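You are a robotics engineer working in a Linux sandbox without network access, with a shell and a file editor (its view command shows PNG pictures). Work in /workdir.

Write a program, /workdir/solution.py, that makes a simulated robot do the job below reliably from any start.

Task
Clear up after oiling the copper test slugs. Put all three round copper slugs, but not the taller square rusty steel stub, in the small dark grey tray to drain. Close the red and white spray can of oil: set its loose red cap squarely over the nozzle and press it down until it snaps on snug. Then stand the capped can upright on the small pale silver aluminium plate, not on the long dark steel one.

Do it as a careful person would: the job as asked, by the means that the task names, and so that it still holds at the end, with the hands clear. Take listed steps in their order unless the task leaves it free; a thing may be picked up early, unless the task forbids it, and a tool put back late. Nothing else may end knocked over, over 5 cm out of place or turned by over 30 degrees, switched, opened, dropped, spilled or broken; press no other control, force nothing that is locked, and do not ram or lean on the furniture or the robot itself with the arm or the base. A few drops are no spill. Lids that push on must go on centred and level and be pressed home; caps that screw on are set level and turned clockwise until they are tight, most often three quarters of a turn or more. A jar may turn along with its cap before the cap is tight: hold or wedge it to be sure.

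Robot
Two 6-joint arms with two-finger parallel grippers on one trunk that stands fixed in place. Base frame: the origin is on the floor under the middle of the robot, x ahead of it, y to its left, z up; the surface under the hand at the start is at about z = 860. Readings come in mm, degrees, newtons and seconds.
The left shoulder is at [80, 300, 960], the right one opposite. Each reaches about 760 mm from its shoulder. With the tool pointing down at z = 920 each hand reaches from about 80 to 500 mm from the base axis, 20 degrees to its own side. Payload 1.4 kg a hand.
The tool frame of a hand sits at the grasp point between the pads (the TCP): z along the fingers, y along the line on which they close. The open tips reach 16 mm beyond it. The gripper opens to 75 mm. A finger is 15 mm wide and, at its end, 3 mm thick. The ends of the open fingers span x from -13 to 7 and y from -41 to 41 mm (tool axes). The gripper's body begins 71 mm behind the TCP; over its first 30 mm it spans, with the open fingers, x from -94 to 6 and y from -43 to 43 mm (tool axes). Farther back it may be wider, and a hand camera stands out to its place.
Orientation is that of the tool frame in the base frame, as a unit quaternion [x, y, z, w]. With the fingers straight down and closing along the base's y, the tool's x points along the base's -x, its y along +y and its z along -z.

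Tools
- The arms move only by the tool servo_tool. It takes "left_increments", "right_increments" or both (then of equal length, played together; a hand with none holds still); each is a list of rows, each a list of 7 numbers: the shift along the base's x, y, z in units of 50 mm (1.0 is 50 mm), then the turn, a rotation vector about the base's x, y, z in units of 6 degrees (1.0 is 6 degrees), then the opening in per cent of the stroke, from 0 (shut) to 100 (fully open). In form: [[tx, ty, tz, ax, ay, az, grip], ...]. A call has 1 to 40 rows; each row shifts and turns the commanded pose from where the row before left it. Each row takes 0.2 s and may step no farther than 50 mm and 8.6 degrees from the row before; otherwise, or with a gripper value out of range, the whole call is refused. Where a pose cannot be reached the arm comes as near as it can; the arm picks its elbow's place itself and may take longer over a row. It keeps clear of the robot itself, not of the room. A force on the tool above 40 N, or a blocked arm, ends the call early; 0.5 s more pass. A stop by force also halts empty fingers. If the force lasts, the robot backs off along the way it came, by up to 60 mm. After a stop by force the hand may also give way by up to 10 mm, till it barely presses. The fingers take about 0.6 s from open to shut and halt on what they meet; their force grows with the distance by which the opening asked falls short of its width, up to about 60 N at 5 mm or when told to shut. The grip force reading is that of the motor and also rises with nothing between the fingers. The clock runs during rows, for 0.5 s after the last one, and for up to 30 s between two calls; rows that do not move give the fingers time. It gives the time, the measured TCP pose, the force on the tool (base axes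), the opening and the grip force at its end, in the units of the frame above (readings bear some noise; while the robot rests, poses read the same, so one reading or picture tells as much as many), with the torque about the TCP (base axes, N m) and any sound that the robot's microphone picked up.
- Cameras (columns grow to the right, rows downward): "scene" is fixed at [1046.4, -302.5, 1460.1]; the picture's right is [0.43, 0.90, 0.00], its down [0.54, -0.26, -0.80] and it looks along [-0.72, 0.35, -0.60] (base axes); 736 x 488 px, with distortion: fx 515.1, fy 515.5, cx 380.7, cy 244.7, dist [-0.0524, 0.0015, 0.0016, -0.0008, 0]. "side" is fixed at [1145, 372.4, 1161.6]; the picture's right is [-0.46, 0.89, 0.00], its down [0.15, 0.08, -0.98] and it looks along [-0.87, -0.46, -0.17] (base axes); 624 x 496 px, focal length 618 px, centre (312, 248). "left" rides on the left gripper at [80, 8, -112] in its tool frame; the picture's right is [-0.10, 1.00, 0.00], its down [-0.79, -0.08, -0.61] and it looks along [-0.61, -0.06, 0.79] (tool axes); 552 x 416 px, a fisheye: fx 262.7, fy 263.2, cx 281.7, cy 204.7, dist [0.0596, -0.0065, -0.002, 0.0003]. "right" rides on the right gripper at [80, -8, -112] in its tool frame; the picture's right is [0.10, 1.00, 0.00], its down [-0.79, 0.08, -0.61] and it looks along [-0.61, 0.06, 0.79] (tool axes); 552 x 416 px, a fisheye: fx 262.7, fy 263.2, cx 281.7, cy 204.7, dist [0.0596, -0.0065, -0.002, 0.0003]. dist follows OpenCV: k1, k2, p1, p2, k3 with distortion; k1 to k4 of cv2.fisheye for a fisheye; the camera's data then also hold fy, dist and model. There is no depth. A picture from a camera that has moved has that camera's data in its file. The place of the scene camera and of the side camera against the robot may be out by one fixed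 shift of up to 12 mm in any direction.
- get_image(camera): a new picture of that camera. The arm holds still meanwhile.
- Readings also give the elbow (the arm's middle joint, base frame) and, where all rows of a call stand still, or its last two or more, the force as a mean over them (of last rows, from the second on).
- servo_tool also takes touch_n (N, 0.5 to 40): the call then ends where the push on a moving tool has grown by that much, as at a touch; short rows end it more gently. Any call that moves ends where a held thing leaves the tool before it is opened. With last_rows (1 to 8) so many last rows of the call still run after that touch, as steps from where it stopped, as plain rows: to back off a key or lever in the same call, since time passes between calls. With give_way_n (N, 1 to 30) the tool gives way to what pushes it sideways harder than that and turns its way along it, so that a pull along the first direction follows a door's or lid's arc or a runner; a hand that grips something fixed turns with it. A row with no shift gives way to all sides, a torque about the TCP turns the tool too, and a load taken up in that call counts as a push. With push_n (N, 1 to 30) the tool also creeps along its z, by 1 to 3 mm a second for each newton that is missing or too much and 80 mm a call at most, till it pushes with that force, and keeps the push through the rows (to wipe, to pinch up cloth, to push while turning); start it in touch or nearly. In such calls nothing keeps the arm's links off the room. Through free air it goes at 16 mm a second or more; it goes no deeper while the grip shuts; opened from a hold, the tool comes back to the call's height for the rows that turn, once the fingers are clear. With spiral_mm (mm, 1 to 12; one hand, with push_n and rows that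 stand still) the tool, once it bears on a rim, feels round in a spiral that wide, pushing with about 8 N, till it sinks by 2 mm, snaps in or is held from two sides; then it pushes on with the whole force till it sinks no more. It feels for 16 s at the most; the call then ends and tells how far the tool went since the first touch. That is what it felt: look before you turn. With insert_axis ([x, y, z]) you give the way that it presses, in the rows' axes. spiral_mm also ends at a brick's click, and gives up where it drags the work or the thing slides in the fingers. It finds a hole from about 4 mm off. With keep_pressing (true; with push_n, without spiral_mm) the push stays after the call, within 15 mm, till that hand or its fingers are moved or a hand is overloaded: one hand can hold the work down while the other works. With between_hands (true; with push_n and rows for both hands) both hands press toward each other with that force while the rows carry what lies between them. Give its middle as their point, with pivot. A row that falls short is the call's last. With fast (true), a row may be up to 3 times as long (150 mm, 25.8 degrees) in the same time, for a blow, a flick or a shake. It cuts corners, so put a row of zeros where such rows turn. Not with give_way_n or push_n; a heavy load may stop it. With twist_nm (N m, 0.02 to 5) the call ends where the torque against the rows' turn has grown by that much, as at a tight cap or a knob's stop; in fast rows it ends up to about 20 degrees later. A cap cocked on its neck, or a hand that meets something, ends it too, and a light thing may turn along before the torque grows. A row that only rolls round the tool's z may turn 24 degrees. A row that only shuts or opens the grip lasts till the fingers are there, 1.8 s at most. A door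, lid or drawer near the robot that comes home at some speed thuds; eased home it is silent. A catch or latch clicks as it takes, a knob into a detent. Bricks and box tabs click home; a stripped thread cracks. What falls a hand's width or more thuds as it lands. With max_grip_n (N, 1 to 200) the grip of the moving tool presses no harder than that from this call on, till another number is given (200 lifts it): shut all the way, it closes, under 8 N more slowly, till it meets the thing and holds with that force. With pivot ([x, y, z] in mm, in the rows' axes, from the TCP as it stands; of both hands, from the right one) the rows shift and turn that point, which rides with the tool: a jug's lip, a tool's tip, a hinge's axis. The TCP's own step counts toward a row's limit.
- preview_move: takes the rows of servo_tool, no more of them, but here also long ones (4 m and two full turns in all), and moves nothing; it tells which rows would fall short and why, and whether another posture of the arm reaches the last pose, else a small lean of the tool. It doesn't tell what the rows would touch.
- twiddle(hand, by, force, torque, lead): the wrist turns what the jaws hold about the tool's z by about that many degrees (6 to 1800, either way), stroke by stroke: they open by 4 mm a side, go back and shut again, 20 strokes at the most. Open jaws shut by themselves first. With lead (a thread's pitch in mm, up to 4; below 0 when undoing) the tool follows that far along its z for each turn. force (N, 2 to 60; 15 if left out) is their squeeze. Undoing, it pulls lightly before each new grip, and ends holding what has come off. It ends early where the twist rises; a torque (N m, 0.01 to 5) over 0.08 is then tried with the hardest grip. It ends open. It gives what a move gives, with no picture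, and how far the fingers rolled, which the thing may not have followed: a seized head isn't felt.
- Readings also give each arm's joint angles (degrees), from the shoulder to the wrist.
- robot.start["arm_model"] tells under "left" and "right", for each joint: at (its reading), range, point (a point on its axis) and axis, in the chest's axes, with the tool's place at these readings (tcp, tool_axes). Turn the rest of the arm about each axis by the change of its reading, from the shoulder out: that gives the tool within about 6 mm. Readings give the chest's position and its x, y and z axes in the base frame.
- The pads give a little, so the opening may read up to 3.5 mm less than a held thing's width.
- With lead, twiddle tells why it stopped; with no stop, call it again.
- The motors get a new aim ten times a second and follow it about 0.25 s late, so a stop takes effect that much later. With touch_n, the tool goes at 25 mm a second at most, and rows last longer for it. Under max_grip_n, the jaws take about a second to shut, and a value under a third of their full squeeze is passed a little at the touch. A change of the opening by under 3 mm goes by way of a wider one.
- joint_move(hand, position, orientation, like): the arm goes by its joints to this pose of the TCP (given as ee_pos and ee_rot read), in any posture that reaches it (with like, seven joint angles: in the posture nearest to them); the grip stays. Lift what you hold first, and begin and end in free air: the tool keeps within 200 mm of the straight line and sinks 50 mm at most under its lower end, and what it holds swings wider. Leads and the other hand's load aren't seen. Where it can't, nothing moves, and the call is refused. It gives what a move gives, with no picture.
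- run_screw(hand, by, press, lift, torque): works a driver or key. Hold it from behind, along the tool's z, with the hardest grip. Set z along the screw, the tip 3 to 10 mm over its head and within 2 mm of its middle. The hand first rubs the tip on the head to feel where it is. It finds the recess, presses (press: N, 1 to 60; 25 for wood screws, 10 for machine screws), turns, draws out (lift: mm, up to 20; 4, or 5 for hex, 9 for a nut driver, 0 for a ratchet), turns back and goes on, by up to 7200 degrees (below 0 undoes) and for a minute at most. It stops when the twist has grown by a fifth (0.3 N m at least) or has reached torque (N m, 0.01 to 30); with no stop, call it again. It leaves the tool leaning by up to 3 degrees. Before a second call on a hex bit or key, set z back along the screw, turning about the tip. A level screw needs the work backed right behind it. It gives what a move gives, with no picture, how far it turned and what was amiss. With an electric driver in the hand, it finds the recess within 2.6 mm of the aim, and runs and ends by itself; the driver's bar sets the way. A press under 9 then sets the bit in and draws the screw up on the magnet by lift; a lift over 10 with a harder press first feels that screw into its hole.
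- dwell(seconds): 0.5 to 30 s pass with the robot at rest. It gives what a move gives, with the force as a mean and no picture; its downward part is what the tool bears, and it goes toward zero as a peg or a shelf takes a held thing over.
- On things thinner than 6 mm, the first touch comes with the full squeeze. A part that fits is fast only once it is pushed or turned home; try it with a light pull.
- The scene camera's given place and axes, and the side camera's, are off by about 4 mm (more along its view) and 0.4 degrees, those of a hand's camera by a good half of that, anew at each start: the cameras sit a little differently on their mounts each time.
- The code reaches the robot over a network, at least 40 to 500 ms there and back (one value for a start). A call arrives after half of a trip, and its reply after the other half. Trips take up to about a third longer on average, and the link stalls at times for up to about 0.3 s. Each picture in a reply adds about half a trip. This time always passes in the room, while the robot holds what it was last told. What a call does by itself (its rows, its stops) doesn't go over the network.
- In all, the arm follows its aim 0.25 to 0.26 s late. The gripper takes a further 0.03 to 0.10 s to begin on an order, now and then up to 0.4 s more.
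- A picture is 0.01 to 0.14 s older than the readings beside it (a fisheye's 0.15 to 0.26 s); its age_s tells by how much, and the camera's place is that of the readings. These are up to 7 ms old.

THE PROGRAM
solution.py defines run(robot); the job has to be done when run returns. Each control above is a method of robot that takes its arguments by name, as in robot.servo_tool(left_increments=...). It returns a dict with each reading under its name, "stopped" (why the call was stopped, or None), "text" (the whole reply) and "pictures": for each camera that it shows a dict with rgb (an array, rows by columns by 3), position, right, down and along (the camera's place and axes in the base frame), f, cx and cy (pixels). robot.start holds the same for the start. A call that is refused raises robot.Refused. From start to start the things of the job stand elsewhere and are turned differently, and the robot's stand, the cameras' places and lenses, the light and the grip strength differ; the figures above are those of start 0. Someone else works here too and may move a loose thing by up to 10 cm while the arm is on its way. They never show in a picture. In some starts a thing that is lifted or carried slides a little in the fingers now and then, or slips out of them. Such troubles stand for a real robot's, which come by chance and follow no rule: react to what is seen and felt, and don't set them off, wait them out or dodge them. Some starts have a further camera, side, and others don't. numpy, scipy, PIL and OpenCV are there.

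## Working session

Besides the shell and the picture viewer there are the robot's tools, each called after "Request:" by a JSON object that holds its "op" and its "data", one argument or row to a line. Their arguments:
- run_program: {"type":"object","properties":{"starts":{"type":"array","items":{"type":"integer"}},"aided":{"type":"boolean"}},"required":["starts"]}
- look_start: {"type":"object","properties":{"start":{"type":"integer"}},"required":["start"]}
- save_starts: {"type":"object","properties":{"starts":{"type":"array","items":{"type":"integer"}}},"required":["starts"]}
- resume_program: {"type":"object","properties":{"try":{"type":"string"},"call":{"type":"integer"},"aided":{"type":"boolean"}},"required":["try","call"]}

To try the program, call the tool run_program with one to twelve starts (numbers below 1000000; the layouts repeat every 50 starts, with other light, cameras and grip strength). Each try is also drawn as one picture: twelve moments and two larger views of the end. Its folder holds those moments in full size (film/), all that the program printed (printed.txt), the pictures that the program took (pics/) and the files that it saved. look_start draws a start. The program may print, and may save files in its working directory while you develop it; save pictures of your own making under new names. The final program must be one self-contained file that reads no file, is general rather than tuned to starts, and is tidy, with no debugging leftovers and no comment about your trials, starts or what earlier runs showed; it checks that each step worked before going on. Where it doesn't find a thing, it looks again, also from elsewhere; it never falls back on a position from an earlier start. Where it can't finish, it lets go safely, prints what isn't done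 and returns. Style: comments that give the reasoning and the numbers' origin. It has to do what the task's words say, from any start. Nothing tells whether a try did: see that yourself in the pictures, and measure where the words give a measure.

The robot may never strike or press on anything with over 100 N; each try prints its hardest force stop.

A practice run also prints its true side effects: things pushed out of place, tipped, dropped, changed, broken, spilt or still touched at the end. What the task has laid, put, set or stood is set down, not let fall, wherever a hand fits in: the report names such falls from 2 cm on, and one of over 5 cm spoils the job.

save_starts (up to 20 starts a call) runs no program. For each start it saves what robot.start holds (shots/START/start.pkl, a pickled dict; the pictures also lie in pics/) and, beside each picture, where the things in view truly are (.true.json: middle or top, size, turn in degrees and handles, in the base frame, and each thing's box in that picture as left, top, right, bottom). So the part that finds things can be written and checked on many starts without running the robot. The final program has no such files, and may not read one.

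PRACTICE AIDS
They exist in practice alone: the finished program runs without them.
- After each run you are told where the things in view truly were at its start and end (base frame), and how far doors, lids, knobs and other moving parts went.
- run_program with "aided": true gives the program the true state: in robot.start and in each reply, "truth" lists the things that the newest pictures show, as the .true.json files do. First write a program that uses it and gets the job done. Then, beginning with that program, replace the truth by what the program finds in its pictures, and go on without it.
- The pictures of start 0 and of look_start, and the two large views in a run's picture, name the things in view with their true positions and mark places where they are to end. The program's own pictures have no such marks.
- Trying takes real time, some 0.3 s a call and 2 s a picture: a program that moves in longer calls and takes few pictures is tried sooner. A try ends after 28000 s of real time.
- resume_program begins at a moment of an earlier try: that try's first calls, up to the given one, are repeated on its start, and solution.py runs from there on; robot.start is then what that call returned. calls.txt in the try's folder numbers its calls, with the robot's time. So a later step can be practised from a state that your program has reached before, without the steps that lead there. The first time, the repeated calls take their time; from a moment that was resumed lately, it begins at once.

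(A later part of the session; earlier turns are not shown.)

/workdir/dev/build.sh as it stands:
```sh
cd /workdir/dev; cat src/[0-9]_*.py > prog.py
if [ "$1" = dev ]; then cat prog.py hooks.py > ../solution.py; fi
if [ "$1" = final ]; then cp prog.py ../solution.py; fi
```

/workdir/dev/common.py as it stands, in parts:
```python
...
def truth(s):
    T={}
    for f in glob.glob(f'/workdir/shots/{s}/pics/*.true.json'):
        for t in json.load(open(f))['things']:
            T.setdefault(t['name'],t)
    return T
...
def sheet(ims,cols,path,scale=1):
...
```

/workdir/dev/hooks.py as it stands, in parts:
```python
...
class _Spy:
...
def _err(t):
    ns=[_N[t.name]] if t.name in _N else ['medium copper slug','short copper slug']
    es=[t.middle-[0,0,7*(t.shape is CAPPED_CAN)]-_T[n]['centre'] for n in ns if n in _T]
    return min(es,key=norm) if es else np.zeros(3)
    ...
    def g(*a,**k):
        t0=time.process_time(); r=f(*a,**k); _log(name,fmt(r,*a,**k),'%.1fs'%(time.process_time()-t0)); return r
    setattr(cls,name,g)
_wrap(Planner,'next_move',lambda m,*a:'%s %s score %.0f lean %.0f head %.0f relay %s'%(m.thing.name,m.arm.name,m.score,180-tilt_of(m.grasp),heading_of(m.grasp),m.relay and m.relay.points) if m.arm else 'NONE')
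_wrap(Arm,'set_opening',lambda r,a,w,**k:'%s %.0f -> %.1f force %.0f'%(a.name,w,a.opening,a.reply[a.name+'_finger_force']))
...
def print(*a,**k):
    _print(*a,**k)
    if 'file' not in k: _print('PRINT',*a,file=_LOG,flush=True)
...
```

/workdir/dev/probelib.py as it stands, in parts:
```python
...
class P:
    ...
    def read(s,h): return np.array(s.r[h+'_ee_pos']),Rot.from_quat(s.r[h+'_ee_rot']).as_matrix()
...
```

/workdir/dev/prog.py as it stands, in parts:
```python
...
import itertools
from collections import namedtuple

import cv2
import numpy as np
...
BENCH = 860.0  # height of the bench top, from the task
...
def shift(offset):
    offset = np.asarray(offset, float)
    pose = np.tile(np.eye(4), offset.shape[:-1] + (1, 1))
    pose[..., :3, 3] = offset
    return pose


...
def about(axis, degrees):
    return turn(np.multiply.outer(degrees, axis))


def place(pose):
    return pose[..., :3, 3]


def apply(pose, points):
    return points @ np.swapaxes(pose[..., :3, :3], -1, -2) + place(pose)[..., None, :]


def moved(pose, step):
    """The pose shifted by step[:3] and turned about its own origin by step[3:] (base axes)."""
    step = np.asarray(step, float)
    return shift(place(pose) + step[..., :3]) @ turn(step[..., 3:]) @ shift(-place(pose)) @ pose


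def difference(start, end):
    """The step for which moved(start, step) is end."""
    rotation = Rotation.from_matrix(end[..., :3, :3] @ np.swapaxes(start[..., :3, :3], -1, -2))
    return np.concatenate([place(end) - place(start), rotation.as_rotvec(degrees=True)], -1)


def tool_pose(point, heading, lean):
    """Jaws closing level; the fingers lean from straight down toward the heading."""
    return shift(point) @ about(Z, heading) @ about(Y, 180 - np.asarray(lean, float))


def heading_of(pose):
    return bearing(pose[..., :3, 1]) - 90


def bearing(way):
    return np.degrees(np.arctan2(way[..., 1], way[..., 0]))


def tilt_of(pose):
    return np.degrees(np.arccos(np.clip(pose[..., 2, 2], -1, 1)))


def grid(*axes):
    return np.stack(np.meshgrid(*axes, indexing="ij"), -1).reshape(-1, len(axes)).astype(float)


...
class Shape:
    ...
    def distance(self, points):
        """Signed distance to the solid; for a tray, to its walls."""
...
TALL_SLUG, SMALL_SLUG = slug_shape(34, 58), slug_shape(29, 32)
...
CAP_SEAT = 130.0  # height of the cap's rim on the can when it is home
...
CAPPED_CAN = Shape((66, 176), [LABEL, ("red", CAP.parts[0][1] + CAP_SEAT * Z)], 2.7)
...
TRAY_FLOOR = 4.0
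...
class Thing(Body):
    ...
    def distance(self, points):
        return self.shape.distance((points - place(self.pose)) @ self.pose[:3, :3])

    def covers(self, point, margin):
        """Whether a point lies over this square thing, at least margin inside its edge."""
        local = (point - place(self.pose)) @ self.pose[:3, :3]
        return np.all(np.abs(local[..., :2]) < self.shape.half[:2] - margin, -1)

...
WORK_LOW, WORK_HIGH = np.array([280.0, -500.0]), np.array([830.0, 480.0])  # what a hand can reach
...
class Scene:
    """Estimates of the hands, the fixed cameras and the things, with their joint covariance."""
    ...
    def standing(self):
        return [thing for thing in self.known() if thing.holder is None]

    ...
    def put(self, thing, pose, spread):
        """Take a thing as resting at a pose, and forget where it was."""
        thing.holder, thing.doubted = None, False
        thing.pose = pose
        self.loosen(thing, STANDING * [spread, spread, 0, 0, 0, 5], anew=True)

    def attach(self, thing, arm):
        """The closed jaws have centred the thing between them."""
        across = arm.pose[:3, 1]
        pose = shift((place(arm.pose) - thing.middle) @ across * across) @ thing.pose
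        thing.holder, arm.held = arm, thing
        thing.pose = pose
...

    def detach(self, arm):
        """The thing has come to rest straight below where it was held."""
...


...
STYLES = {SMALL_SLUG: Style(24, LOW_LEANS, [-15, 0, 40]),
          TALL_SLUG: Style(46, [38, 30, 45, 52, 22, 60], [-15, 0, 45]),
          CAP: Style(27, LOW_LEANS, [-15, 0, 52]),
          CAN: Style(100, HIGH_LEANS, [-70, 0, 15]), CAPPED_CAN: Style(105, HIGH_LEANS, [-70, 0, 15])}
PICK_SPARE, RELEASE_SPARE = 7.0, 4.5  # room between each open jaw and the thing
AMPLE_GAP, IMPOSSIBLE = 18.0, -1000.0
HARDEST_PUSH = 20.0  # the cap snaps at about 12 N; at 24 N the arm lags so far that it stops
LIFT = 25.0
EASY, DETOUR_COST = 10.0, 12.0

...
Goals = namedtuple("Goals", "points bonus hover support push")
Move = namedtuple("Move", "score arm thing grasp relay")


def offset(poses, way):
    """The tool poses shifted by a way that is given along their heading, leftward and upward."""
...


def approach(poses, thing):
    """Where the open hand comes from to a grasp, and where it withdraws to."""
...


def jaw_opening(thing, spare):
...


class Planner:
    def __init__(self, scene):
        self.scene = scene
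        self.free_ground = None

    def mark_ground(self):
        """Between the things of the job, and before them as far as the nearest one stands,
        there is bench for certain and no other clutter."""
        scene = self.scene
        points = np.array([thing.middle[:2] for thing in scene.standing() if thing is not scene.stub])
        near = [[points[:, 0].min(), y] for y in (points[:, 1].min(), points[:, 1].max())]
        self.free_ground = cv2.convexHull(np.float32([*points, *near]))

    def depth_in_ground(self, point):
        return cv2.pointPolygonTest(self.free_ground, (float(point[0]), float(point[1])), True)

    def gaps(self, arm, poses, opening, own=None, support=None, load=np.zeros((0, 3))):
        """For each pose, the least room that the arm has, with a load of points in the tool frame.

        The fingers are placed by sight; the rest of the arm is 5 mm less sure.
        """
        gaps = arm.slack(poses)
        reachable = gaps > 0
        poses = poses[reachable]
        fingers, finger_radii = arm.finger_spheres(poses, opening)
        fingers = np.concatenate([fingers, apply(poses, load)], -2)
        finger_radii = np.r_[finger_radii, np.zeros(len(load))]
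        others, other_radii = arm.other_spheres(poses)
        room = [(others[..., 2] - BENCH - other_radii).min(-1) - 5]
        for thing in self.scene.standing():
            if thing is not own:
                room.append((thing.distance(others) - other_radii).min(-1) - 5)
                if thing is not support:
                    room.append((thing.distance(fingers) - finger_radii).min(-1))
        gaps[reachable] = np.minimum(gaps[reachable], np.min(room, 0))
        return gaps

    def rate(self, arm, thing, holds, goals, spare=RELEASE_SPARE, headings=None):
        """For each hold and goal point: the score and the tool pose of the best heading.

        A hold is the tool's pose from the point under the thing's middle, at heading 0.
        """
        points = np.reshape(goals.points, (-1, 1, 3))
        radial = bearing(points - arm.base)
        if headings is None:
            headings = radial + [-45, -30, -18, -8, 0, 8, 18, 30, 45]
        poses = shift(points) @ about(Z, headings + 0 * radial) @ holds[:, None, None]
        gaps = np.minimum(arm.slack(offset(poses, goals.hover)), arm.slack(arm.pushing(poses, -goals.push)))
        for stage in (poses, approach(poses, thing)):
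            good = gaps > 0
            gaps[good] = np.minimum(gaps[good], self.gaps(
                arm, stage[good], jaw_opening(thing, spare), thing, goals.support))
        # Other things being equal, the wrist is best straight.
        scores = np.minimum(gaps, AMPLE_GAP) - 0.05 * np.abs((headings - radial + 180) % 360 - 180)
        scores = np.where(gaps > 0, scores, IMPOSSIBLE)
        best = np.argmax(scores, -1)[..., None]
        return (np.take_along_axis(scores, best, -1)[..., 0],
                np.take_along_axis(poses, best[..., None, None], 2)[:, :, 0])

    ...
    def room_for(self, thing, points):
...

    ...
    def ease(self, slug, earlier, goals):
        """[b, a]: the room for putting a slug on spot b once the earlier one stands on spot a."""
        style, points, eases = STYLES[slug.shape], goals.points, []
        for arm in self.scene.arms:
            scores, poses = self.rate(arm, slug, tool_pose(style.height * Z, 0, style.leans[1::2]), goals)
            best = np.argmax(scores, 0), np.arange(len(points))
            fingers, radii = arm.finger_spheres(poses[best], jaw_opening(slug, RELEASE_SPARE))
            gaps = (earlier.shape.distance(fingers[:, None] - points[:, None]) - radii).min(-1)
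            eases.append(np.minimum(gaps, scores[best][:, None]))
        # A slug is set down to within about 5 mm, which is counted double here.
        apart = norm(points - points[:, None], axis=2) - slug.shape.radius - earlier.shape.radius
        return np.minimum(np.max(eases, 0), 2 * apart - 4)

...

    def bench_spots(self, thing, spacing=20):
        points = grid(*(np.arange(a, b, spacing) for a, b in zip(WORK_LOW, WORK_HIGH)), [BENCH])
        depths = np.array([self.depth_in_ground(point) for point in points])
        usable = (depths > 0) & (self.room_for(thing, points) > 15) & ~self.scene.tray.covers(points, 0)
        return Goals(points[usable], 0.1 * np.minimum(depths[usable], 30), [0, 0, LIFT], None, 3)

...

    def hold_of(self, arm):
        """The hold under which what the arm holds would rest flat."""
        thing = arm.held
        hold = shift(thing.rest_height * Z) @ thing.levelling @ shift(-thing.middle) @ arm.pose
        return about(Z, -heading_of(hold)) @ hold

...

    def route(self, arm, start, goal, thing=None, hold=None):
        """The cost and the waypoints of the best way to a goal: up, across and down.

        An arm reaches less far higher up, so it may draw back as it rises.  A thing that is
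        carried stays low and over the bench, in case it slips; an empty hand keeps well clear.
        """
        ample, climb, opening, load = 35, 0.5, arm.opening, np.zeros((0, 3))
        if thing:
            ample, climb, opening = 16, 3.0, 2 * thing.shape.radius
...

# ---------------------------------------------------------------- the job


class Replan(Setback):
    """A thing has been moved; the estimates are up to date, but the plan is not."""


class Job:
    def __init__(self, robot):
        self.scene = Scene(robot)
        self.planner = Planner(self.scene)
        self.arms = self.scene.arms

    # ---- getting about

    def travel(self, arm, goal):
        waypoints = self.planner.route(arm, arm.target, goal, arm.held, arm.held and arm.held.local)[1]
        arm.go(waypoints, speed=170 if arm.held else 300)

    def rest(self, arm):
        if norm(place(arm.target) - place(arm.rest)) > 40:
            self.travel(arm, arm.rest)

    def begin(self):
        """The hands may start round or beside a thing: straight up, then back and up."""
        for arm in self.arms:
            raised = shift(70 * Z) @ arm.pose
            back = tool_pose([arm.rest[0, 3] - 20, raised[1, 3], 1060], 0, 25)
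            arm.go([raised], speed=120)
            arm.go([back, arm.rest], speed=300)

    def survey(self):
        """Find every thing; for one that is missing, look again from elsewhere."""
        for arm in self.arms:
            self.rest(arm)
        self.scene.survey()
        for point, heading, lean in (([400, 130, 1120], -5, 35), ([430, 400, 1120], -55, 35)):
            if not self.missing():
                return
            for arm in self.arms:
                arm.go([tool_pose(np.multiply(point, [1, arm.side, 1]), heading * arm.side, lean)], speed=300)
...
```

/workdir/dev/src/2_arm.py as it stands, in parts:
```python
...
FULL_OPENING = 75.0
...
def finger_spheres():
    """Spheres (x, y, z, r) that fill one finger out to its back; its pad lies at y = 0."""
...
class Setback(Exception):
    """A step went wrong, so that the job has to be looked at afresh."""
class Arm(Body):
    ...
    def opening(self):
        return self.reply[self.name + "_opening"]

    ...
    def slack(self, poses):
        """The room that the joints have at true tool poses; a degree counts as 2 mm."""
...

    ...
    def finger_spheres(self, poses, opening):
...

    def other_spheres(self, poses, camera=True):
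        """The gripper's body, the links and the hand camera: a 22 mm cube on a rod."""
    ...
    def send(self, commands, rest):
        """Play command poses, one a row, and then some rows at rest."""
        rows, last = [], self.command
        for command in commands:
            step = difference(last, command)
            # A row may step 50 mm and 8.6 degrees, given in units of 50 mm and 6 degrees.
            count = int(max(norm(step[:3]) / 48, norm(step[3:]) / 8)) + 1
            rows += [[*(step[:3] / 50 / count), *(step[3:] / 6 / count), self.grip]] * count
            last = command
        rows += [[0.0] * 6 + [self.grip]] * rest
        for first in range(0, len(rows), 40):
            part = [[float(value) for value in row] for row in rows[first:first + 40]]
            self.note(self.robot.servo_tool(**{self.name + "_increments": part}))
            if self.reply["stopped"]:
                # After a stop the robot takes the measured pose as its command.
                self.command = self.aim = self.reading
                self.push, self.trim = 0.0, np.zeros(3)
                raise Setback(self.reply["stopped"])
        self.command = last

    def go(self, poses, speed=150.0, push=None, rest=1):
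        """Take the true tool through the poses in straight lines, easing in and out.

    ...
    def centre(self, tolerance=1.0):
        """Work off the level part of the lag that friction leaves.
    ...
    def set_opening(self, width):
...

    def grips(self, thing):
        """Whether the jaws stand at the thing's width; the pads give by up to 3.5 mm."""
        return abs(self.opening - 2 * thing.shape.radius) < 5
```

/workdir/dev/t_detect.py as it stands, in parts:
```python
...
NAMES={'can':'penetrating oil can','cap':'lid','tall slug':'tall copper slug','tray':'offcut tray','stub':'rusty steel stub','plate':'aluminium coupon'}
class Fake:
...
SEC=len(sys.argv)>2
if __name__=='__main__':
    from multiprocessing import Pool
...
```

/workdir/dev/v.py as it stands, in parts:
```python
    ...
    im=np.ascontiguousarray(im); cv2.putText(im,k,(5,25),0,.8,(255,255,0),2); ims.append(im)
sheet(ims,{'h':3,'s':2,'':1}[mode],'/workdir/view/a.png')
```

```bash
cd /workdir/dev; export OMP_NUM_THREADS=1 OPENBLAS_NUM_THREADS=1; python - <<'E'
def sub(f,a,b):
    s=open('src/'+f).read(); assert s.count(a)==1,(f,a,s.count(a)); open('src/'+f,'w').write(s.replace(a,b))
def between(f,a,b,new):
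    s=open('src/'+f).read(); i=s.index(a); j=s.index(b,i) if b else len(s); open('src/'+f,'w').write(s[:i]+new+s[j:])
P='5_planner.py'
sub(P,'''Move = namedtuple("Move", "score arm thing grasp relay")
''','''Move = namedtuple("Move", "score arm thing grasp find_goals")
Route = namedtuple("Route", "cost poses room")
''')
sub(P,'EASY, DETOUR_COST = 10.0, 12.0','EASY, DETOUR_COST, BLOCKED = 10.0, 12.0, 1e5')
between(P,'    def gaps(self','    def rate(self','''    def room(self, arm, poses, opening, own=None, support=None, load=np.zeros((0, 3))):
        """For each pose, the least room that the arm has, with a load of points in the tool frame.

        The fingers are placed by sight; the rest of the arm is 5 mm less sure.
        """
        fingers, finger_radii = arm.finger_spheres(poses, opening)
        fingers = np.concatenate([fingers, apply(poses, load)], -2)
        finger_radii = np.r_[finger_radii, np.zeros(len(load))]
        others, other_radii = arm.other_spheres(poses)
        room = [(others[..., 2] - BENCH - other_radii).min(-1) - 5]
        for thing in self.scene.standing():
            if thing is not own:
                room.append((thing.distance(others) - other_radii).min(-1) - 5)
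                if thing is not support:
                    room.append((thing.distance(fingers) - finger_radii).min(-1))
        return np.min(room, 0)

''')
sub(P,'''            good = gaps > 0
            gaps[good] = np.minimum(gaps[good], self.gaps(
''','''            gaps = np.minimum(gaps, arm.slack(stage))
            good = gaps > 0
            gaps[good] = np.minimum(gaps[good], self.room(
''')
between(P,'    def bench_spots(','    def hold_of(','''    def bench_spots(self, thing, near=None, spacing=15):
        """Free spots on the bench, best well inside the known ground and near the given point."""
        points = grid(*(np.arange(a, b, spacing) for a, b in zip(WORK_LOW, WORK_HIGH)), [BENCH])
        depths = np.array([self.depth_in_ground(point) for point in points])
        usable = ((depths > thing.shape.radius - 18) & (self.room_for(thing, points) > 15)
                  & ~self.scene.tray.covers(points, 0))
        bonus = 0.1 * np.minimum(depths, 30) - (0 if near is None else norm(points - near, axis=1))
        return Goals(points[usable], bonus[usable], [0, 0, LIFT], None, 3)

    # ---- choosing grasps and ways

    def direct_move(self, thing, goals):
        """The best grasp with which one hand takes a thing to one of the goals."""
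        style, best = STYLES[thing.shape], Move(IMPOSSIBLE, None, thing, None, None)
        height, headings = style.height, None
        if thing.lying:  # the jaws go across its axis
            height, headings = 22, bearing(thing.pose[:3, 2]) + np.array([0, 180])
        holds = tool_pose(height * Z, 0, style.leans)
        here = Goals(thing.middle - thing.rest_height * Z, 0, LIFT * Z, None, 0)
        for arm in self.scene.arms:
            picks, grasps = self.rate(arm, thing, holds, here, PICK_SPARE, headings)
            usable = picks[:, 0] > IMPOSSIBLE
            if not usable.any() or not len(goals.points):
                continue
            places, poses = self.rate(arm, thing, holds[usable], goals)
            # The tightest place counts most; the sum breaks ties.
            scores = (np.minimum(picks[usable], places) + 0.3 * (picks[usable] + places)
                      - 0.6 * np.flatnonzero(usable)[:, None] + goals.bonus)
            for hold in np.argsort(-scores.max(1))[:3]:
                point = np.argmax(scores[hold])
                if scores[hold, point] > max(best.score, IMPOSSIBLE / 2):
                    grasp, end = grasps[usable][hold, 0], offset(poses[hold, point], goals.hover)
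                    there = self.route(arm, arm.rest, approach(grasp, thing),
                                       jaw_opening(thing, PICK_SPARE))
                    onward = self.route(arm, shift(LIFT * Z) @ grasp, end, 2 * thing.shape.radius,
                                        thing, inv(grasp) @ thing.pose)
                    score = scores[hold, point] - there.cost / 200 - onward.cost / 60
                    if score > best.score:
                        best = Move(score, arm, thing, grasp, None)
        return best

    def by_way_of_bench(self, thing, onward):
        """The best move of a thing to a spot on the bench; onward() rates what can follow then."""
        best, start = Move(IMPOSSIBLE, None, thing, None, None), thing.pose
        spots = self.bench_spots(thing, spacing=45)
        for point, bonus in zip(spots.points, spots.bonus):
            move = self.direct_move(thing, spots._replace(points=point[None], bonus=bonus))
            if move.score > max(best.score, IMPOSSIBLE / 2):
                thing.pose = shift((point - thing.middle) * [1, 1, 0]) @ start
                score = min(move.score, onward() + bonus)
                thing.pose = start
                if score > best.score:
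                    best = move._replace(score=score, find_goals=partial(self.bench_spots, near=point))
        return best._replace(score=best.score - DETOUR_COST)

    def next_move(self, things, find_goals):
        """Move the easiest of the things.  If none is easy, see whether it helps to hand one
        over to the other arm by way of the bench, or to stand the can elsewhere first."""
        def best(*moves):
            return max(moves, key=lambda move: move.score - 4 * (move.thing.shape is TALL_SLUG))

        def easiest():
            return best(*(self.direct_move(thing, find_goals(thing)) for thing in things))

        move = easiest()._replace(find_goals=find_goals)
        for thing in things:
            if move.score < EASY:
                goals = find_goals(thing)
                move = best(move, self.by_way_of_bench(thing, lambda: self.direct_move(thing, goals).score))
        if move.score < 0 and self.scene.can not in things:
            move = best(move, self.by_way_of_bench(self.scene.can, lambda: easiest().score))
        return move

''')
between(P,'    def route(self',None,'''    def route(self, arm, start, goal, opening, thing=None, hold=None):
        """The best way to a goal: up, across and down.

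        An arm reaches less far higher up, so it may draw back as it rises.  A thing that is
        carried stays low and over the bench, in case it slips; an empty hand keeps well clear.
        """
        ample, climb, load = 35, 0.5, np.zeros((0, 3))
        if thing:
            ample, climb, load = 16, 3.0, apply(hold, thing.shape.skin[::5])
        low, routes = min(start[2, 3], goal[2, 3]), []
        aside = np.cross(place(goal) - place(start), Z)
        aside /= norm(aside) + 1e-9
        for height, slope, detour in itertools.product(np.arange(low, max(low + 1, 1140), 20),
                                                       (0, 0.4, 0.8, 1.2), (0, -70, 70, -140, 140)):
            rises = [max(height - pose[2, 3], 0) for pose in (start, goal)]
            ends = [offset(pose, [-slope * rise, 0, rise]) for pose, rise in zip((start, goal), rises)]
            via = shift(detour * aside) @ moved(ends[0], difference(*ends) / 2)
            cost = climb * (height - low) + abs(detour) + 0.3 * slope * sum(rises)
            if detour and (thing or height < 1000):
                cost += 10 * max(-self.depth_in_ground(place(via)), 0)
            routes.append((cost, [start, ends[0], via, ends[1], goal]))
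        best = Route(np.inf, None, None)
        for cost, waypoints in sorted(routes, key=lambda route: route[0]):
            if cost >= best.cost:
                break
            steps = [difference(a, b) for a, b in zip(waypoints, waypoints[1:])]
            shares = [np.linspace(0, 1, int(norm(step) / 15) + 1, endpoint=False) for step in steps]
            poses = np.concatenate([moved(pose, np.outer(share, step))
                                    for pose, step, share in zip(waypoints, steps, shares)] + [[goal]])
            room = self.room(arm, poses, opening, own=thing, load=load)
            # The joints need no margin for errors of sight: 8 degrees are ample for them.
            gaps = np.minimum(room, arm.slack(poses) * ample / 16)
            # The ends may be tight already; that is no fault of the way.
            wanted = np.minimum.reduce([np.full(len(poses), ample)] + [
                gaps[i] + 0.2 * norm(place(poses) - place(poses[i]), axis=1) for i in (0, -1)])
            cost += np.sum(np.maximum(wanted - gaps, 0) ** 2) * 60 / ample
            cost += BLOCKED * (gaps.min() < min(gaps[0], gaps[-1], 2) - 2)
            if cost < best.cost:
                best = Route(cost, poses, room)
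        return best

''')
sub('1_geometry.py','from collections import namedtuple\n','from collections import namedtuple\nfrom functools import partial\n')
open('src/6_job.py','w').write('''# ---------------------------------------------------------------- the job


class Replan(Setback):
    """Something is not as planned, but the estimates are up to date."""


class Job:
    def __init__(self, robot):
        self.scene = Scene(robot)
        self.planner = Planner(self.scene)
        self.arms = self.scene.arms

    # ---- getting about and looking

    def begin(self):
        """The hands may start round or beside a thing: straight up, then back and up."""
        for arm in self.arms:
            raised = shift(70 * Z) @ arm.pose
            back = tool_pose([arm.rest[0, 3] - 20, raised[1, 3], 1060], 0, 25)
            arm.go([raised], speed=120)
            arm.go([back, arm.rest], speed=300)

    def travel(self, arm, goal):
        """Go to a goal, with a halt for a look before the arm comes nearer to anything than it
        is sure of its own place."""
        thing = arm.held
        for halts_left in (3, 2, 1, 0):
            route = self.planner.route(arm, arm.target, goal, arm.opening, thing, thing and thing.local)
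            if route.cost >= BLOCKED and goal is not arm.rest:
                raise Setback(f"the {arm.name} arm has no clear way")
            doubt = arm.doubt(route.poses)
            unsure = np.flatnonzero((route.room < doubt) & (doubt > 6))
            halt = max(unsure[0], 1) if len(unsure) and halts_left else None
            arm.go(route.poses[:halt], speed=170 if thing else 300)
            if halt is None:
                return
            if goal is arm.rest:
                self.scene.look(arm)
            else:
                self.look(arm)

    def rest(self, arm):
        if norm(place(arm.target) - place(arm.rest)) > 40:
            self.travel(arm, arm.rest)

    def look(self, arm, *needed):
        """Look, and break off if a thing has gone or has been moved."""
        before = [(thing, thing.middle, thing.doubted) for thing in self.scene.standing()]
        self.scene.look(arm)
        for thing, _, doubted in before:
            if thing.doubted and (thing in needed or not (doubted or arm.held)):
                raise Setback(f"the {thing.name} is not to be seen where it was")
        for thing, middle, _ in before:
            if norm(thing.middle - middle) > 15:
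                raise Replan(f"the {thing.name} has been moved")

    def survey(self):
        """Find every thing; for one that is missing, look again from elsewhere."""
        for arm in self.arms:
            self.rest(arm)
        self.scene.survey()
        for (point, heading), arm in itertools.product(LOOKOUTS, self.arms):
            if self.missing():
                arm.go([tool_pose(np.multiply(point, [1, arm.side, 1]), heading * arm.side, 35)], speed=300)
                self.scene.survey()
                arm.go([arm.rest], speed=300)

    def missing(self):
        return [thing for thing in self.scene.things if not thing.known or thing.doubted]

    def settle(self, arm, aim, needed, tolerance, tries=3):
        """Go to aim() and look, until the hand is there to within the tolerance, level."""
        for _ in range(tries):
            arm.go([aim()], speed=80)
            arm.centre()
            self.look(arm, *needed)
            miss = norm((place(aim()) - place(arm.pose))[:2])
            if miss < tolerance:
                return
        if miss > 3 * tolerance:
            raise Replan(f"the {arm.name} hand stays {miss:.0f} mm off its aim")

    # ---- picking up and setting down

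    def pick(self, move):
        arm, thing = move.arm, move.thing
        for other in self.arms:
            if other is not arm:
                self.rest(other)
        planned_at = thing.middle

        def grasp():  # it follows the thing as the estimate of its place improves
            return shift(thing.middle - planned_at) @ move.grasp

        arm.set_opening(jaw_opening(thing, PICK_SPARE))
        self.travel(arm, approach(grasp(), thing))
        self.settle(arm, lambda: approach(grasp(), thing), [thing], 2.0)
        if arm.slack(grasp()) < -8:
            raise Replan(f"the {thing.name} lies farther off than it seemed")
        self.settle(arm, grasp, [thing], 3.0, tries=2)
        arm.set_opening(0)
        width = arm.opening
        if abs(width - 2 * thing.shape.radius) > 5:  # the pads give by up to 3.5 mm
            arm.set_opening(jaw_opening(thing, PICK_SPARE))
            arm.go([approach(arm.target, thing)], speed=80)
            raise Setback(f"the jaws closed to {width:.0f} mm, not on the {thing.name}")
        self.scene.attach(thing, arm)
        arm.go([arm.target], push=thing.shape.weight, rest=0)
        arm.go([shift(LIFT * Z) @ arm.target], speed=80)
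        self.look(arm)

    def deliver(self, arm, find_goals):
        """Bring what the arm holds over a goal, until a look finds it there, and put it on."""
        thing = arm.held
        for _ in range(4):
            goals = find_goals(thing)
            placing = self.planner.placing(arm, goals)
            if placing is None:
                raise Setback(f"the {thing.name} can't be put in its place with this hold")
            point, pose = placing
            step = difference(arm.target, offset(pose, goals.hover))
            if norm(step[:3]) < 20 and norm(step[3:]) < 12:
                if goals.support is self.scene.can:
                    return self.put_cap_on(arm, heading_of(pose), goals.hover[2])
                return self.set_down(arm, point, heading_of(pose), goals.hover)
            self.travel(arm, offset(pose, goals.hover))
            self.look(arm, goals.support)
        raise Setback(f"the place for the {thing.name} keeps changing")

    def set_down(self, arm, point, heading, hover):
        thing = arm.held

        def aim(way):
            return offset(shift(point) @ about(Z, heading) @ self.planner.hold_of(arm), way)

        arm.go([aim(hover)], speed=80)
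        arm.go([aim([0, 0, min(hover[2], 35)]), aim(12 * Z)], speed=60)
        arm.centre(1.5)
        # The height is unsure by some millimetres, so the thing is felt down: the push turns
        # from bearing its weight to 2.5 N downward, and then to nothing.
        arm.go([aim(0 * Z)], speed=40)
        arm.go([arm.target], push=-2.5, rest=2)
        arm.go([arm.target], push=0)
        self.scene.detach(arm)
        arm.set_opening(jaw_opening(thing, RELEASE_SPARE))
        arm.go([approach(arm.target, thing)], speed=80)
        self.look(arm, thing)

    def put_cap_on(self, arm, heading, hover):
        scene, cap, can = self.scene, self.scene.cap, self.scene.can

        def aim(height):
            return (shift(place(can.pose) + (CAP_SEAT + height) * Z) @ about(Z, heading)
                    @ self.planner.hold_of(arm))

        for _ in range(3):
            self.settle(arm, lambda: aim(hover), [can], 2.0)
            arm.sounds = []
            try:
                # Here the rim is round the nozzle and the top of the dome, but still free.
                self.settle(arm, lambda: aim(14), [can], 1.2, tries=4)
                arm.go([aim(0)], push=-3, speed=25)
                for push in np.arange(6, HARDEST_PUSH + 1, 2):
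                    if not arm.heard("snap"):
                        arm.go([arm.target], push=-push, rest=0)
                arm.go([arm.target], push=0)
            except Setback:
                if not arm.heard("snap"):  # whatever follows must not drag the can along
                    arm.go([shift((aim(hover) - arm.target)[2, 3] * Z) @ arm.target], push=0, speed=60)
                    raise
            if arm.heard("snap"):
                scene.things.remove(cap)
                can.shape, arm.held = CAPPED_CAN, None
                arm.set_opening(FULL_OPENING)
                arm.go([approach(arm.target, cap)], speed=80)
                return self.look(arm, can)
            print("The cap did not snap on; lifting it to try again.")
        arm.go([aim(hover)], speed=60)
        raise Setback("the cap does not snap on")

    def empty_hands(self):
        """Stand on the bench whatever a hand still holds; note what has slipped out."""
        for arm in self.arms:
            thing = arm.held
            if thing:
                arm.set_opening(0)
                if arm.opening > 10:
                    arm.go([arm.target], push=thing.shape.weight)
                    self.scene.look(arm)
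                    self.deliver(arm, self.planner.bench_spots)
                else:
                    print(f"The {thing.name} has slipped out of the {arm.name} hand.")
                    self.scene.detach(arm)
                    thing.doubted = True
                    arm.go([offset(arm.target, [-15, 0, 30])], push=0, speed=80)

    # ---- the steps in their order

    def steps_left(self):
        """(what is not done, the things to move for it, where they go)."""
        scene, planner, steps = self.scene, self.planner, []

        def rests_on(thing, support, margin):
            return (thing.known and support.known and not thing.doubted and not thing.holder
                    and support.covers(thing.middle, margin))

        slugs = [slug for slug in scene.slugs if not rests_on(slug, scene.tray, 10)]
        if slugs:
            steps.append((f"{len(slugs)} of the slugs not in the tray", slugs, planner.tray_spots))
        if scene.cap in scene.things:
            steps.append(("the cap not on the can", [scene.cap], planner.can_top))
        if not rests_on(scene.can, scene.plate, 30) or scene.can.lying:
            steps.append(("the can not on the aluminium plate", [scene.can], planner.plate_spots))
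        return steps

    def work_on(self):
        """Move one thing after the other, for as long as all things stay in sight."""
        move = None
        for _ in range(20):  # five moves do the job; the rest allows for detours and changes
            if not self.steps_left():
                return
            try:
                if not (move and move.arm.held):
                    _, things, find_goals = self.steps_left()[0]
                    move = self.planner.next_move(things, find_goals)
                    if move.score < IMPOSSIBLE / 2:
                        raise Setback(f"no hand has a clear way to move the {things[0].name}")
                    self.pick(move)
                self.deliver(move.arm, move.find_goals)
            except Replan as news:
                print(f"Planning anew: {news}.")

    def work(self):
        """Look the whole bench over and work on, until that look shows that nothing is left."""
        for _ in range(10):
            try:
                self.empty_hands()
                self.survey()
                lost = [thing.name for thing in self.missing() if thing is not self.scene.stub]
                if lost:
                    return print("Not found: " + ", ".join(lost) + ".")
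                if not self.steps_left():
                    return
                self.planner.mark_ground()
                self.work_on()
            except Setback as setback:
                print(f"Setback: {setback}.")

    def withdraw(self):
        self.empty_hands()
        for arm in self.arms:
            self.rest(arm)


def run(robot):
    job = Job(robot)
    for stage in (job.begin, job.work, job.withdraw):
        try:
            stage()
        except (Setback, robot.Refused) as trouble:
            print(f"Broken off: {trouble}.")
    left = [step[0] for step in job.steps_left()]
    print("Not done: " + "; ".join(left) + "." if left else "All done.")
''')
sub('6_job.py','''# ---------------------------------------------------------------- the job

''','''# ---------------------------------------------------------------- the job

# Further places and headings from which the left hand (mirrored: the right) overlooks the bench.
LOOKOUTS = [([400, 130, 1120], -5), ([430, 400, 1120], -55)]

''')
between('2_arm.py','    def grips(self',None,'''    def heard(self, word):
        return any(word in sound for sound in self.sounds)

''')
sub('2_arm.py','''                raise Setback(self.reply["stopped"])
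        self.command = last
''','''                raise Setback(self.reply["stopped"])
        self.command = last
        if self.held and self.grip == 0 and self.opening < 10 and commands:
            raise Setback(f"the {self.held.name} is no longer in the hand")
''')
sub(P,'''        scene = self.scene
        points = np.array([thing.middle[:2] for thing in scene.standing() if thing is not scene.stub])
        near = [[points[:, 0].min(), y] for y in (points[:, 1].min(), points[:, 1].max())]
        self.free_ground = cv2.convexHull(np.float32([*points, *near]))
''','''        scene = self.scene
        if self.free_ground is None:
            points = np.array([thing.middle[:2] for thing in scene.standing() if thing is not scene.stub])
            near = [[points[:, 0].min(), y] for y in (points[:, 1].min(), points[:, 1].max())]
            self.free_ground = cv2.convexHull(np.float32([*points, *near]))
''')
sub(P,'''    def depth_in_ground(self, point):
''','''    def depth_in_ground(self, point):
        if self.free_ground is None:
            return 0.0
''')
sub('hooks.py' if False else '../hooks.py','''heading_of(m.grasp),m.relay and m.relay.points)''','''heading_of(m.grasp),getattr(m.find_goals,'keywords',''))''')
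E
cat > t_plan.py <<'E'
import sys,time
from common import *
import prog; from prog import *
from t_detect import NAMES,Fake
def setup(s):
    """s>=1000: layout s%1000 with one thing moved by up to 100 mm"""
    job=Job(Fake(load(s%1000))); sc=job.scene; T=truth(s%1000)
    for t in sc.things:
        n=NAMES.get(t.name) or ('medium copper slug' if 'first' in t.name else 'short copper slug')
        sc.put(t,shift([*T[n]['centre'][:2],860])@about(Z,T[n].get('yaw') or 0),1)
    for a in sc.arms: a.pose=a.reading=a.rest
    job.planner.mark_ground(); job.note=''
    if s>=1000:
        rng=np.random.default_rng(s); edge=sc.cap.middle[0]-90; t=[*sc.slugs,sc.cap,sc.can][rng.integers(5)]
        for _ in range(200):
            p=place(t.pose)+about(Z,rng.uniform(0,360))[:3,0]*rng.uniform(40,100)
            if job.planner.room_for(t,p[None])[0]>15 and p[0]>edge+t.shape.radius+10 and not sc.tray.covers(p,0): t.pose=shift(p); job.note='[%s->%d,%d]'%(t.name[:3],p[0],p[1]); break
    return job
def sim(s,job=None):
    job=job or setup(s); sc=job.scene; pl=job.planner; out=[job.note]; t0=time.time(); worst=99; hi=0
    def trav(a,g):
        nonlocal worst
        c,w,gp=pl.route(a,a.pose,g,a.opening,a.held,a.held and a.held.local); m=gp.min() if c<BLOCKED else -50; worst=min(worst,m); h=max(p[2,3] for p in w)-min(g[2,3],a.pose[2,3]); a.pose=a.reading=g; return m,h
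    for k in range(12):
        st=job.steps_left()
        if not st: break
        _,things,fg=st[0]
        mv=pl.next_move(things,fg)
        if mv.score<-500: out.append('IMPOSSIBLE '+things[0].name); worst=-99; break
        a,t=mv.arm,mv.thing; relay=mv.find_goals!=fg
        for o in sc.arms:
            if o is not a and o.pose is not o.rest: trav(o,o.rest)
        a.reply=dict(a.reply); a.reply[a.name+'_opening']=jaw_opening(t,7)
        r1=trav(a,approach(mv.grasp,t)); g1=min(pl.room(a,mv.grasp[None],a.opening,t)[0],a.slack(mv.grasp))
        a.pose=mv.grasp; sc.attach(t,a); a.pose=a.reading=shift(25*Z)@a.pose; a.reply[a.name+'_opening']=2*t.shape.radius
        G=mv.find_goals(t); pose=pl.placing(a,G)
        if pose is None: out.append('NOPLACE'); worst=-99; break
        pose=pose[1]; r2=trav(a,offset(pose,G.hover)); a.reply[a.name+'_opening']=jaw_opening(t,RELEASE_SPARE); a.pose=a.reading=pose; g2=min(pl.room(a,pose[None],a.opening,t,G.support)[0],a.slack(pose))
        if t is sc.cap and not relay: sc.things.remove(t); sc.can.shape=CAPPED_CAN; a.held=None
        else: sc.detach(a)
        a.pose=a.reading=approach(pose,t); worst=min(worst,g1,g2)
        out.append('%s%s:%s%d s%.0f g%.0f/%.0f r%.0f/%.0f^%.0f'%(t.name[:3],'~' if relay else '',a.name[0],180-tilt_of(mv.grasp)+.5,mv.score,g1,g2,r1[0],r2[0],r2[1]))
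    for o in sc.arms:
        if o.pose is not o.rest: trav(o,o.rest)
    return s,worst,out,time.time()-t0
if __name__=='__main__':
    from multiprocessing import Pool
    R=Pool(2).map(sim,eval(sys.argv[1]),1)
    for s,w,out,t in R:
        if w<float(sys.argv[2]): print(s,'%.0f'%w,'|'.join(out),'%.0fs'%t)
    print(np.sort([r[1] for r in R]).round(),np.mean([len(r[2])-1 for r in R]),np.mean([r[3] for r in R]))
E
sh build.sh dev; timeout 560 python t_plan.py "range(40)" 7
```

```text
4 2 |can~:l70 s-23 g42/31 r31/23^0|fir:r50 s-14 g17/5 r19/6^100|can~:l70 s-32 g42/42 r31/23^0|sec~:l50 s-25 g9/4 r19/9^0|sec:r55 s-16 g2/2 r18/8^32|can~:l70 s-1 g42/42 r31/36^0|tal:r60 s10 g13/9 r16/16^100|cap~:l38 s8 g45/45 r18/45^0|cap:r50 s17 g20/41 r19/14^160|can:r70 s28 g45/45 r19/13^0 83s
11 5 |fir:r50 s13 g17/12 r19/18^32|sec:r50 s12 g17/5 r19/9^32|tal:l60 s15 g13/10 r21/18^32|cap~:l38 s10 g45/21 r18/18^0|cap:r30 s20 g31/45 r18/14^160|can:r70 s29 g45/45 r18/21^0 9s
16 -99 |tal:l52 s2 g22/18 r20/18^32|sec:l55 s-34 g2/2 r20/15^32|IMPOSSIBLE first small slug 13s
17 5 |fir:r38 s21 g42/17 r18/18^120|tal:l45 s17 g27/15 r20/17^32|sec:l50 s5 g15/5 r19/13^60|cap:l45 s19 g33/44 r12/14^160|can:r70 s28 g45/45 r31/21^0 22s
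30 0 |fir:r50 s12 g17/17 r18/15^32|tal:r52 s0 g22/15 r19/14^100|sec:r55 s1 g4/0 r16/15^32|cap~:l30 s10 g42/45 r18/36^0|cap:r38 s19 g25/45 r18/14^160|can:r70 s29 g45/45 r18/21^0 31s
39 4 |sec:r30 s33 g18/19 r18/16^32|tal:r45 s25 g45/14 r19/15^32|fir:l55 s9 g4/7 r20/15^32|cap:r38 s20 g39/45 r18/14^160|can:r70 s29 g45/45 r18/21^0 8s
[-99.   0.   2.   4.   5.   5.   8.   8.   9.  10.  10.  10.  10.  12.
  13.  13.  13.  13.  13.  13.  14.  14.  14.  14.  14.  14.  14.  14.
  14.  14.  14.  14.  14.  14.  14.  14.  14.  14.  14.  14.] 5.3 10.983182966709137
```

```bash
cd /workdir/dev; export OMP_NUM_THREADS=1 OPENBLAS_NUM_THREADS=1; cat > t_map.py <<'E'
import sys,cv2
from t_plan import *
ims=[]
for s in eval(sys.argv[1]):
    job=setup(s); sc=job.scene; im=np.full((420,560,3),255,np.uint8)
    def uv(p): return np.c_[280-p[...,1].ravel()*.7,420-(p[...,0].ravel()-300)*.7].round().astype(np.int32)
    for t in sc.things:
        h=cv2.convexHull(uv(apply(t.pose,t.shape.skin))); cv2.polylines(im,[h],True,(0,0,0)); cv2.putText(im,t.name[:3],tuple(uv(t.middle)[0].tolist()),0,.4,(200,0,0))
    for a in sc.arms:
        for r in (600,675): cv2.circle(im,tuple(uv(a.base)[0].tolist()),int(r*.7),(0,160,0))
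    cv2.putText(im,str(s),(5,25),0,.8,(0,0,255),2); ims.append(im); print(s,place(sc.tray.pose),round(bearing(sc.tray.pose[:3,0])))
sheet(ims,3,'/workdir/view/a.png')
E
python t_map.py "[4,16,30,11,17,39]"
```

```text
4 [710. -70. 860.] 72
16 [700.  36. 860.] -90
30 [671. -77. 860.] -5
11 [687. -42. 860.] 113
17 [600. -42. 860.] -90
39 [602. -73. 860.] -2
```

View /workdir/view/a.png

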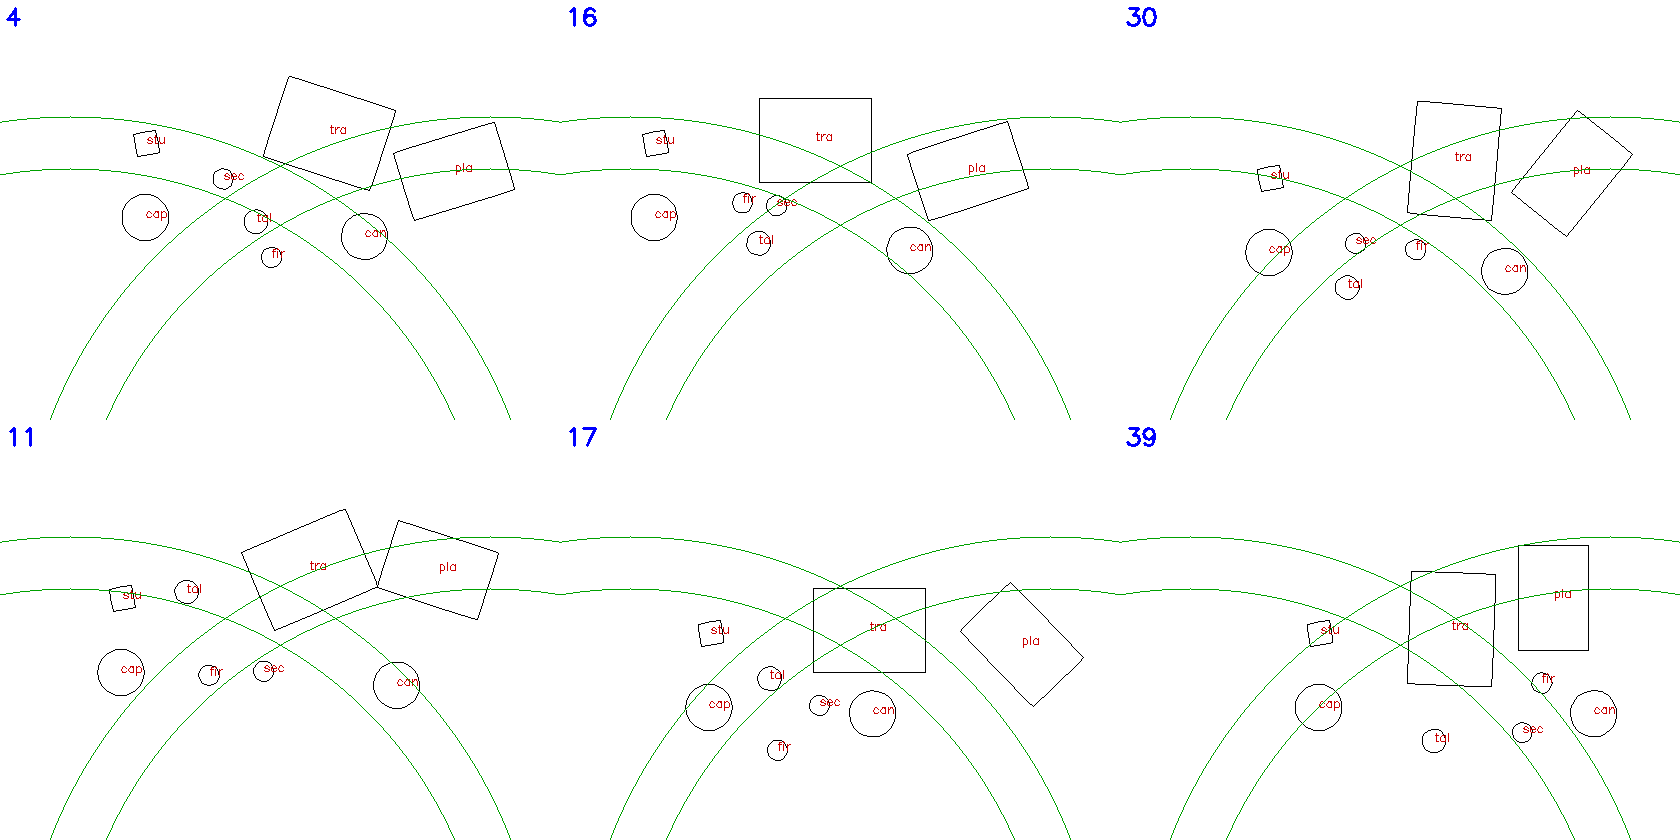

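```bash
cd /workdir/dev; export OMP_NUM_THREADS=1 OPENBLAS_NUM_THREADS=1; cat > ed.py <<'E'
def sub(f,a,b):
    f=[g for g in __import__('glob').glob('/workdir/dev/src/%s*'%f)][0]; s=open(f).read(); assert s.count(a)==1,(f,a,s.count(a)); open(f,'w').write(s.replace(a,b))
def between(f,a,b,new):
    f=[g for g in __import__('glob').glob('/workdir/dev/src/%s*'%f)][0]; s=open(f).read(); i=s.index(a); j=s.index(b,i) if b else len(s); open(f,'w').write(s[:i]+new+s[j:])
E
python - <<'E'
from ed import *
sub('5','''class Planner:
''','''def lenient(gap):
    """The fingers may brush the tray or a slug in it, by up to 6 mm, if nothing else will do:
    they come down with a push of a few newtons only."""
    return np.maximum(gap, (gap + 6) / 4)


class Planner:
''')
sub('5','''                if thing is not support:
                    room.append((thing.distance(fingers) - finger_radii).min(-1))
''','''                if thing is not support:
                    gaps = (thing.distance(fingers) - finger_radii).min(-1)
                    room.append(lenient(gaps) if self.scene.tray.covers(thing.middle, 0) else gaps)
''')
sub('5','eases.append(np.minimum(gaps, scores[best][:, None]))','eases.append(np.minimum(lenient(gaps), scores[best][:, None]))')
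E
sh build.sh dev; timeout 570 python t_plan.py "[4,16,30,11,17,39,24,13,28]" 99
```

```text
4 -99 |can~:l70 s-13 g42/42 r31/33^0|tal:r60 s-3 g13/11 r21/18^32|can~:l70 s-9 g42/42 r31/18^20|fir:r50 s0 g17/5 r19/18^32|IMPOSSIBLE second small slug 67s
16 -1 |tal:l52 s12 g22/18 r20/18^32|sec:l55 s-16 g2/2 r20/15^32|fir:l50 s4 g15/0 r19/12^32|can~:l70 s7 g40/40 r-1/23^0|cap:l50 s16 g18/41 r19/14^160|can:r75 s26 g34/38 r31/21^0 10s
30 0 |fir:r50 s12 g17/17 r18/15^32|sec:l50 s2 g5/0 r19/17^32|tal:r60 s24 g13/17 r21/17^32|cap~:l30 s10 g42/45 r18/36^0|cap:r38 s19 g25/45 r18/14^160|can:r70 s29 g45/45 r18/21^0 26s
11 5 |fir:r50 s13 g17/12 r19/18^32|sec:r50 s12 g17/5 r19/9^32|tal:l60 s15 g13/10 r21/18^32|cap~:l38 s10 g45/21 r18/18^0|cap:r30 s20 g31/45 r18/14^160|can:r70 s29 g45/45 r18/21^0 9s
17 5 |fir:r38 s21 g42/17 r18/18^120|tal:l45 s17 g27/15 r20/17^32|sec:l50 s5 g15/5 r19/13^60|cap:l45 s19 g33/44 r12/14^160|can:r70 s28 g45/45 r31/21^0 24s
39 4 |sec:r30 s33 g18/19 r18/16^32|tal:r45 s25 g45/14 r19/15^32|fir:l55 s9 g4/7 r20/15^32|cap:r38 s20 g39/45 r18/14^160|can:r70 s29 g45/45 r18/21^0 8s
24 10 |fir:l50 s12 g17/13 r19/16^32|sec:l50 s20 g17/10 r18/22^40|tal:l60 s24 g13/14 r10/17^32|cap~:l38 s11 g45/22 r18/15^0|cap:r38 s20 g45/45 r18/14^160|can:r70 s29 g45/45 r18/21^0 10s
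13 8 |sec:r50 s11 g18/11 r19/8^120|fir:r45 s12 g13/10 r8/12^100|tal~:l52 s9 g33/34 r20/40^0|tal:r60 s18 g14/14 r21/11^32|cap~:l30 s10 g40/45 r18/45^0|cap:r38 s19 g45/45 r18/14^160|can:r70 s29 g45/45 r18/21^0 25s
28 10 |sec:r38 s26 g25/18 r18/17^100|tal:l52 s24 g32/14 r20/17^32|fir:r45 s12 g10/16 r19/22^120|cap:l50 s18 g18/41 r19/14^160|can:r70 s28 g45/45 r31/21^0 13s
[-99.  -1.   0.   4.   5.   5.   8.  10.  10.] 5.666666666666667 21.381491475635105
```

```bash
cd /workdir/dev; export OMP_NUM_THREADS=1 OPENBLAS_NUM_THREADS=1; cat > t_tray2.py <<'E'
import sys
from t_plan import *
np.set_printoptions(linewidth=200)
for s in eval(sys.argv[1]):
    job=setup(s); sc=job.scene; pl=job.planner; sc.things=[sc.tray]
    spots=grid(np.linspace(-52,52,13),np.linspace(-32,32,8),[TRAY_FLOOR]); pts=apply(sc.tray.pose,spots); G=Goals(pts,0,[-12,0,53],None,3); M=[]
    for t in sc.slugs[:2]:
        st=STYLES[t.shape]; M.append(np.max([pl.rate(a,t,tool_pose(st.height*Z,0,st.leans),G)[0].max(0) for a in sc.arms],0).reshape(13,8).T)
    print(s); 
    for r1,r2 in zip(*M): print(' '.join('%2d'%v if v>-99 else ' .' for v in r1),'  |  ',' '.join('%2d'%v if v>-99 else ' .' for v in r2))
E
python t_tray2.py "[4,16,30]"; grep -h -B2 "set_opening.* 0 ->" ../runs/01[01]*/log.txt | grep " at " | sed 's/.*lag//' | awk '{gsub(/[\[\]]/," "); printf "%s ",$3}'
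```

```text
4
 4  6  4  4  .  .  .  .  .  .  .  .  .   |    0  1  .  .  .  .  .  .  .  .  .  .  .
 8 11 13 11 11  5  .  .  .  .  .  .  .   |    0  1  4  .  .  .  .  .  .  .  .  .  .
10 14 16 16 16 16 11  .  .  .  .  .  .   |    0  1  4  7  6  .  .  .  .  .  .  .  .
10 15 16 16 16 16 16 16  2  .  .  .  .   |    0  1  4  7  7  7  .  .  .  .  .  .  .
11 15 17 16 16 16 16 16 16  7  .  .  .   |    0  1  5  7  7  7  7  3  .  .  .  .  .
11 15 18 18 16 16 16 16 16 16 11  .  .   |    0  1  6  7  6  6  6  4  4  .  .  .  .
10 14 17 17 17 16 16 15 15 15 15  8  .   |    0  1  3  3  3  1  1  1  1  1  .  .  .
 8 11 14 14 14 14 14 13 12 12 12  8  2   |    0  0  0  0  0  0  0  0  0  0  0  .  .
16
 7 11 15 17 15 14 14 14 14 14 14 12  8   |    0  1  1  1  1  1  1  0  0  0  0  0  0
 8 12 18 18 18 15 15 16 17 17 17 13  8   |    0  1  6  4  4  4  3  3  3  2  2  2  0
 8 13 15 15 15 15 15 15 15 15 17 12  8   |    0  3  7  5  5  5  5  5  5  5  .  1  0
 8 12 15 15 15 15 15 15 15 15  7 12  6   |    0  1  5  5  5  5  5  2  .  .  .  .  .
 7 12 15 15 15 15 15 13  4  .  .  .  0   |    0  1  5  5  5  .  .  .  .  .  .  .  .
 7 11 15 15 15  8  .  .  .  .  .  .  .   |    0  1  .  .  .  .  .  .  .  .  .  .  .
 5 11  9  0  .  .  .  .  .  .  .  .  .   |    .  .  .  .  .  .  .  .  .  .  .  .  .
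 .  .  .  .  .  .  .  .  .  .  .  .  .   |    .  .  .  .  .  .  .  .  .  .  .  .  .
30
 8  9 11 11 11 11  9  9  9  9  9  7  5   |    0  0  0  0  0  0  0  0  0  0  0  0  0
12 14 15 15 15 15 14 13 13 13 13 10  3   |    3  4  4  4  4  3  3  3  3  1  1  1  1
16 18 18 18 18 18 18 18 18 16 16 10  3   |    3 10 12 12 12 12  9  9  7  7  7  4  .
16 18 18 18 18 18 18 18 18 16 15  8  3   |    3  7 14 17 17 16 16 15 14  8  7  6  .
16 18 18 18 18 18 18 18 16 16 15  7  .   |    3  8 13 17 18 18 18 18 10  7  5  .  .
16 16 16 16 16 16 16 16 15 15 10  .  .   |    2  8 12 15 15 15 15 15  8  7  5  .  .
12 13 13 13 12 12  9  9  7  7  7  .  .   |    2  6  6  6  6  6  6  6  6  6  .  .  .
 8  9  8  8  8  7  2  2  2  2  1  .  .   |    0  0  0  0  0  0  0  0  0  0  .  .  .
0.3 2.1 4. 2.4 -0.8 -0.5 1.5 3.9 7.3 -4.2 5.6 5.8 4.6 6.8 8.2 7.9 -1.4 0.1 -0.5 -0. -1.7 -1.1 3. 4.9 3.8 5.1 6.1 -4.5 2.1 5.9 -28.8 -12. 2.9 0.8 7.7 5.4 -4.1 6.1 3.9 9.2 3.5 4.2 7.6 7.2 6.1 6.4 4.8 -2.9 
```

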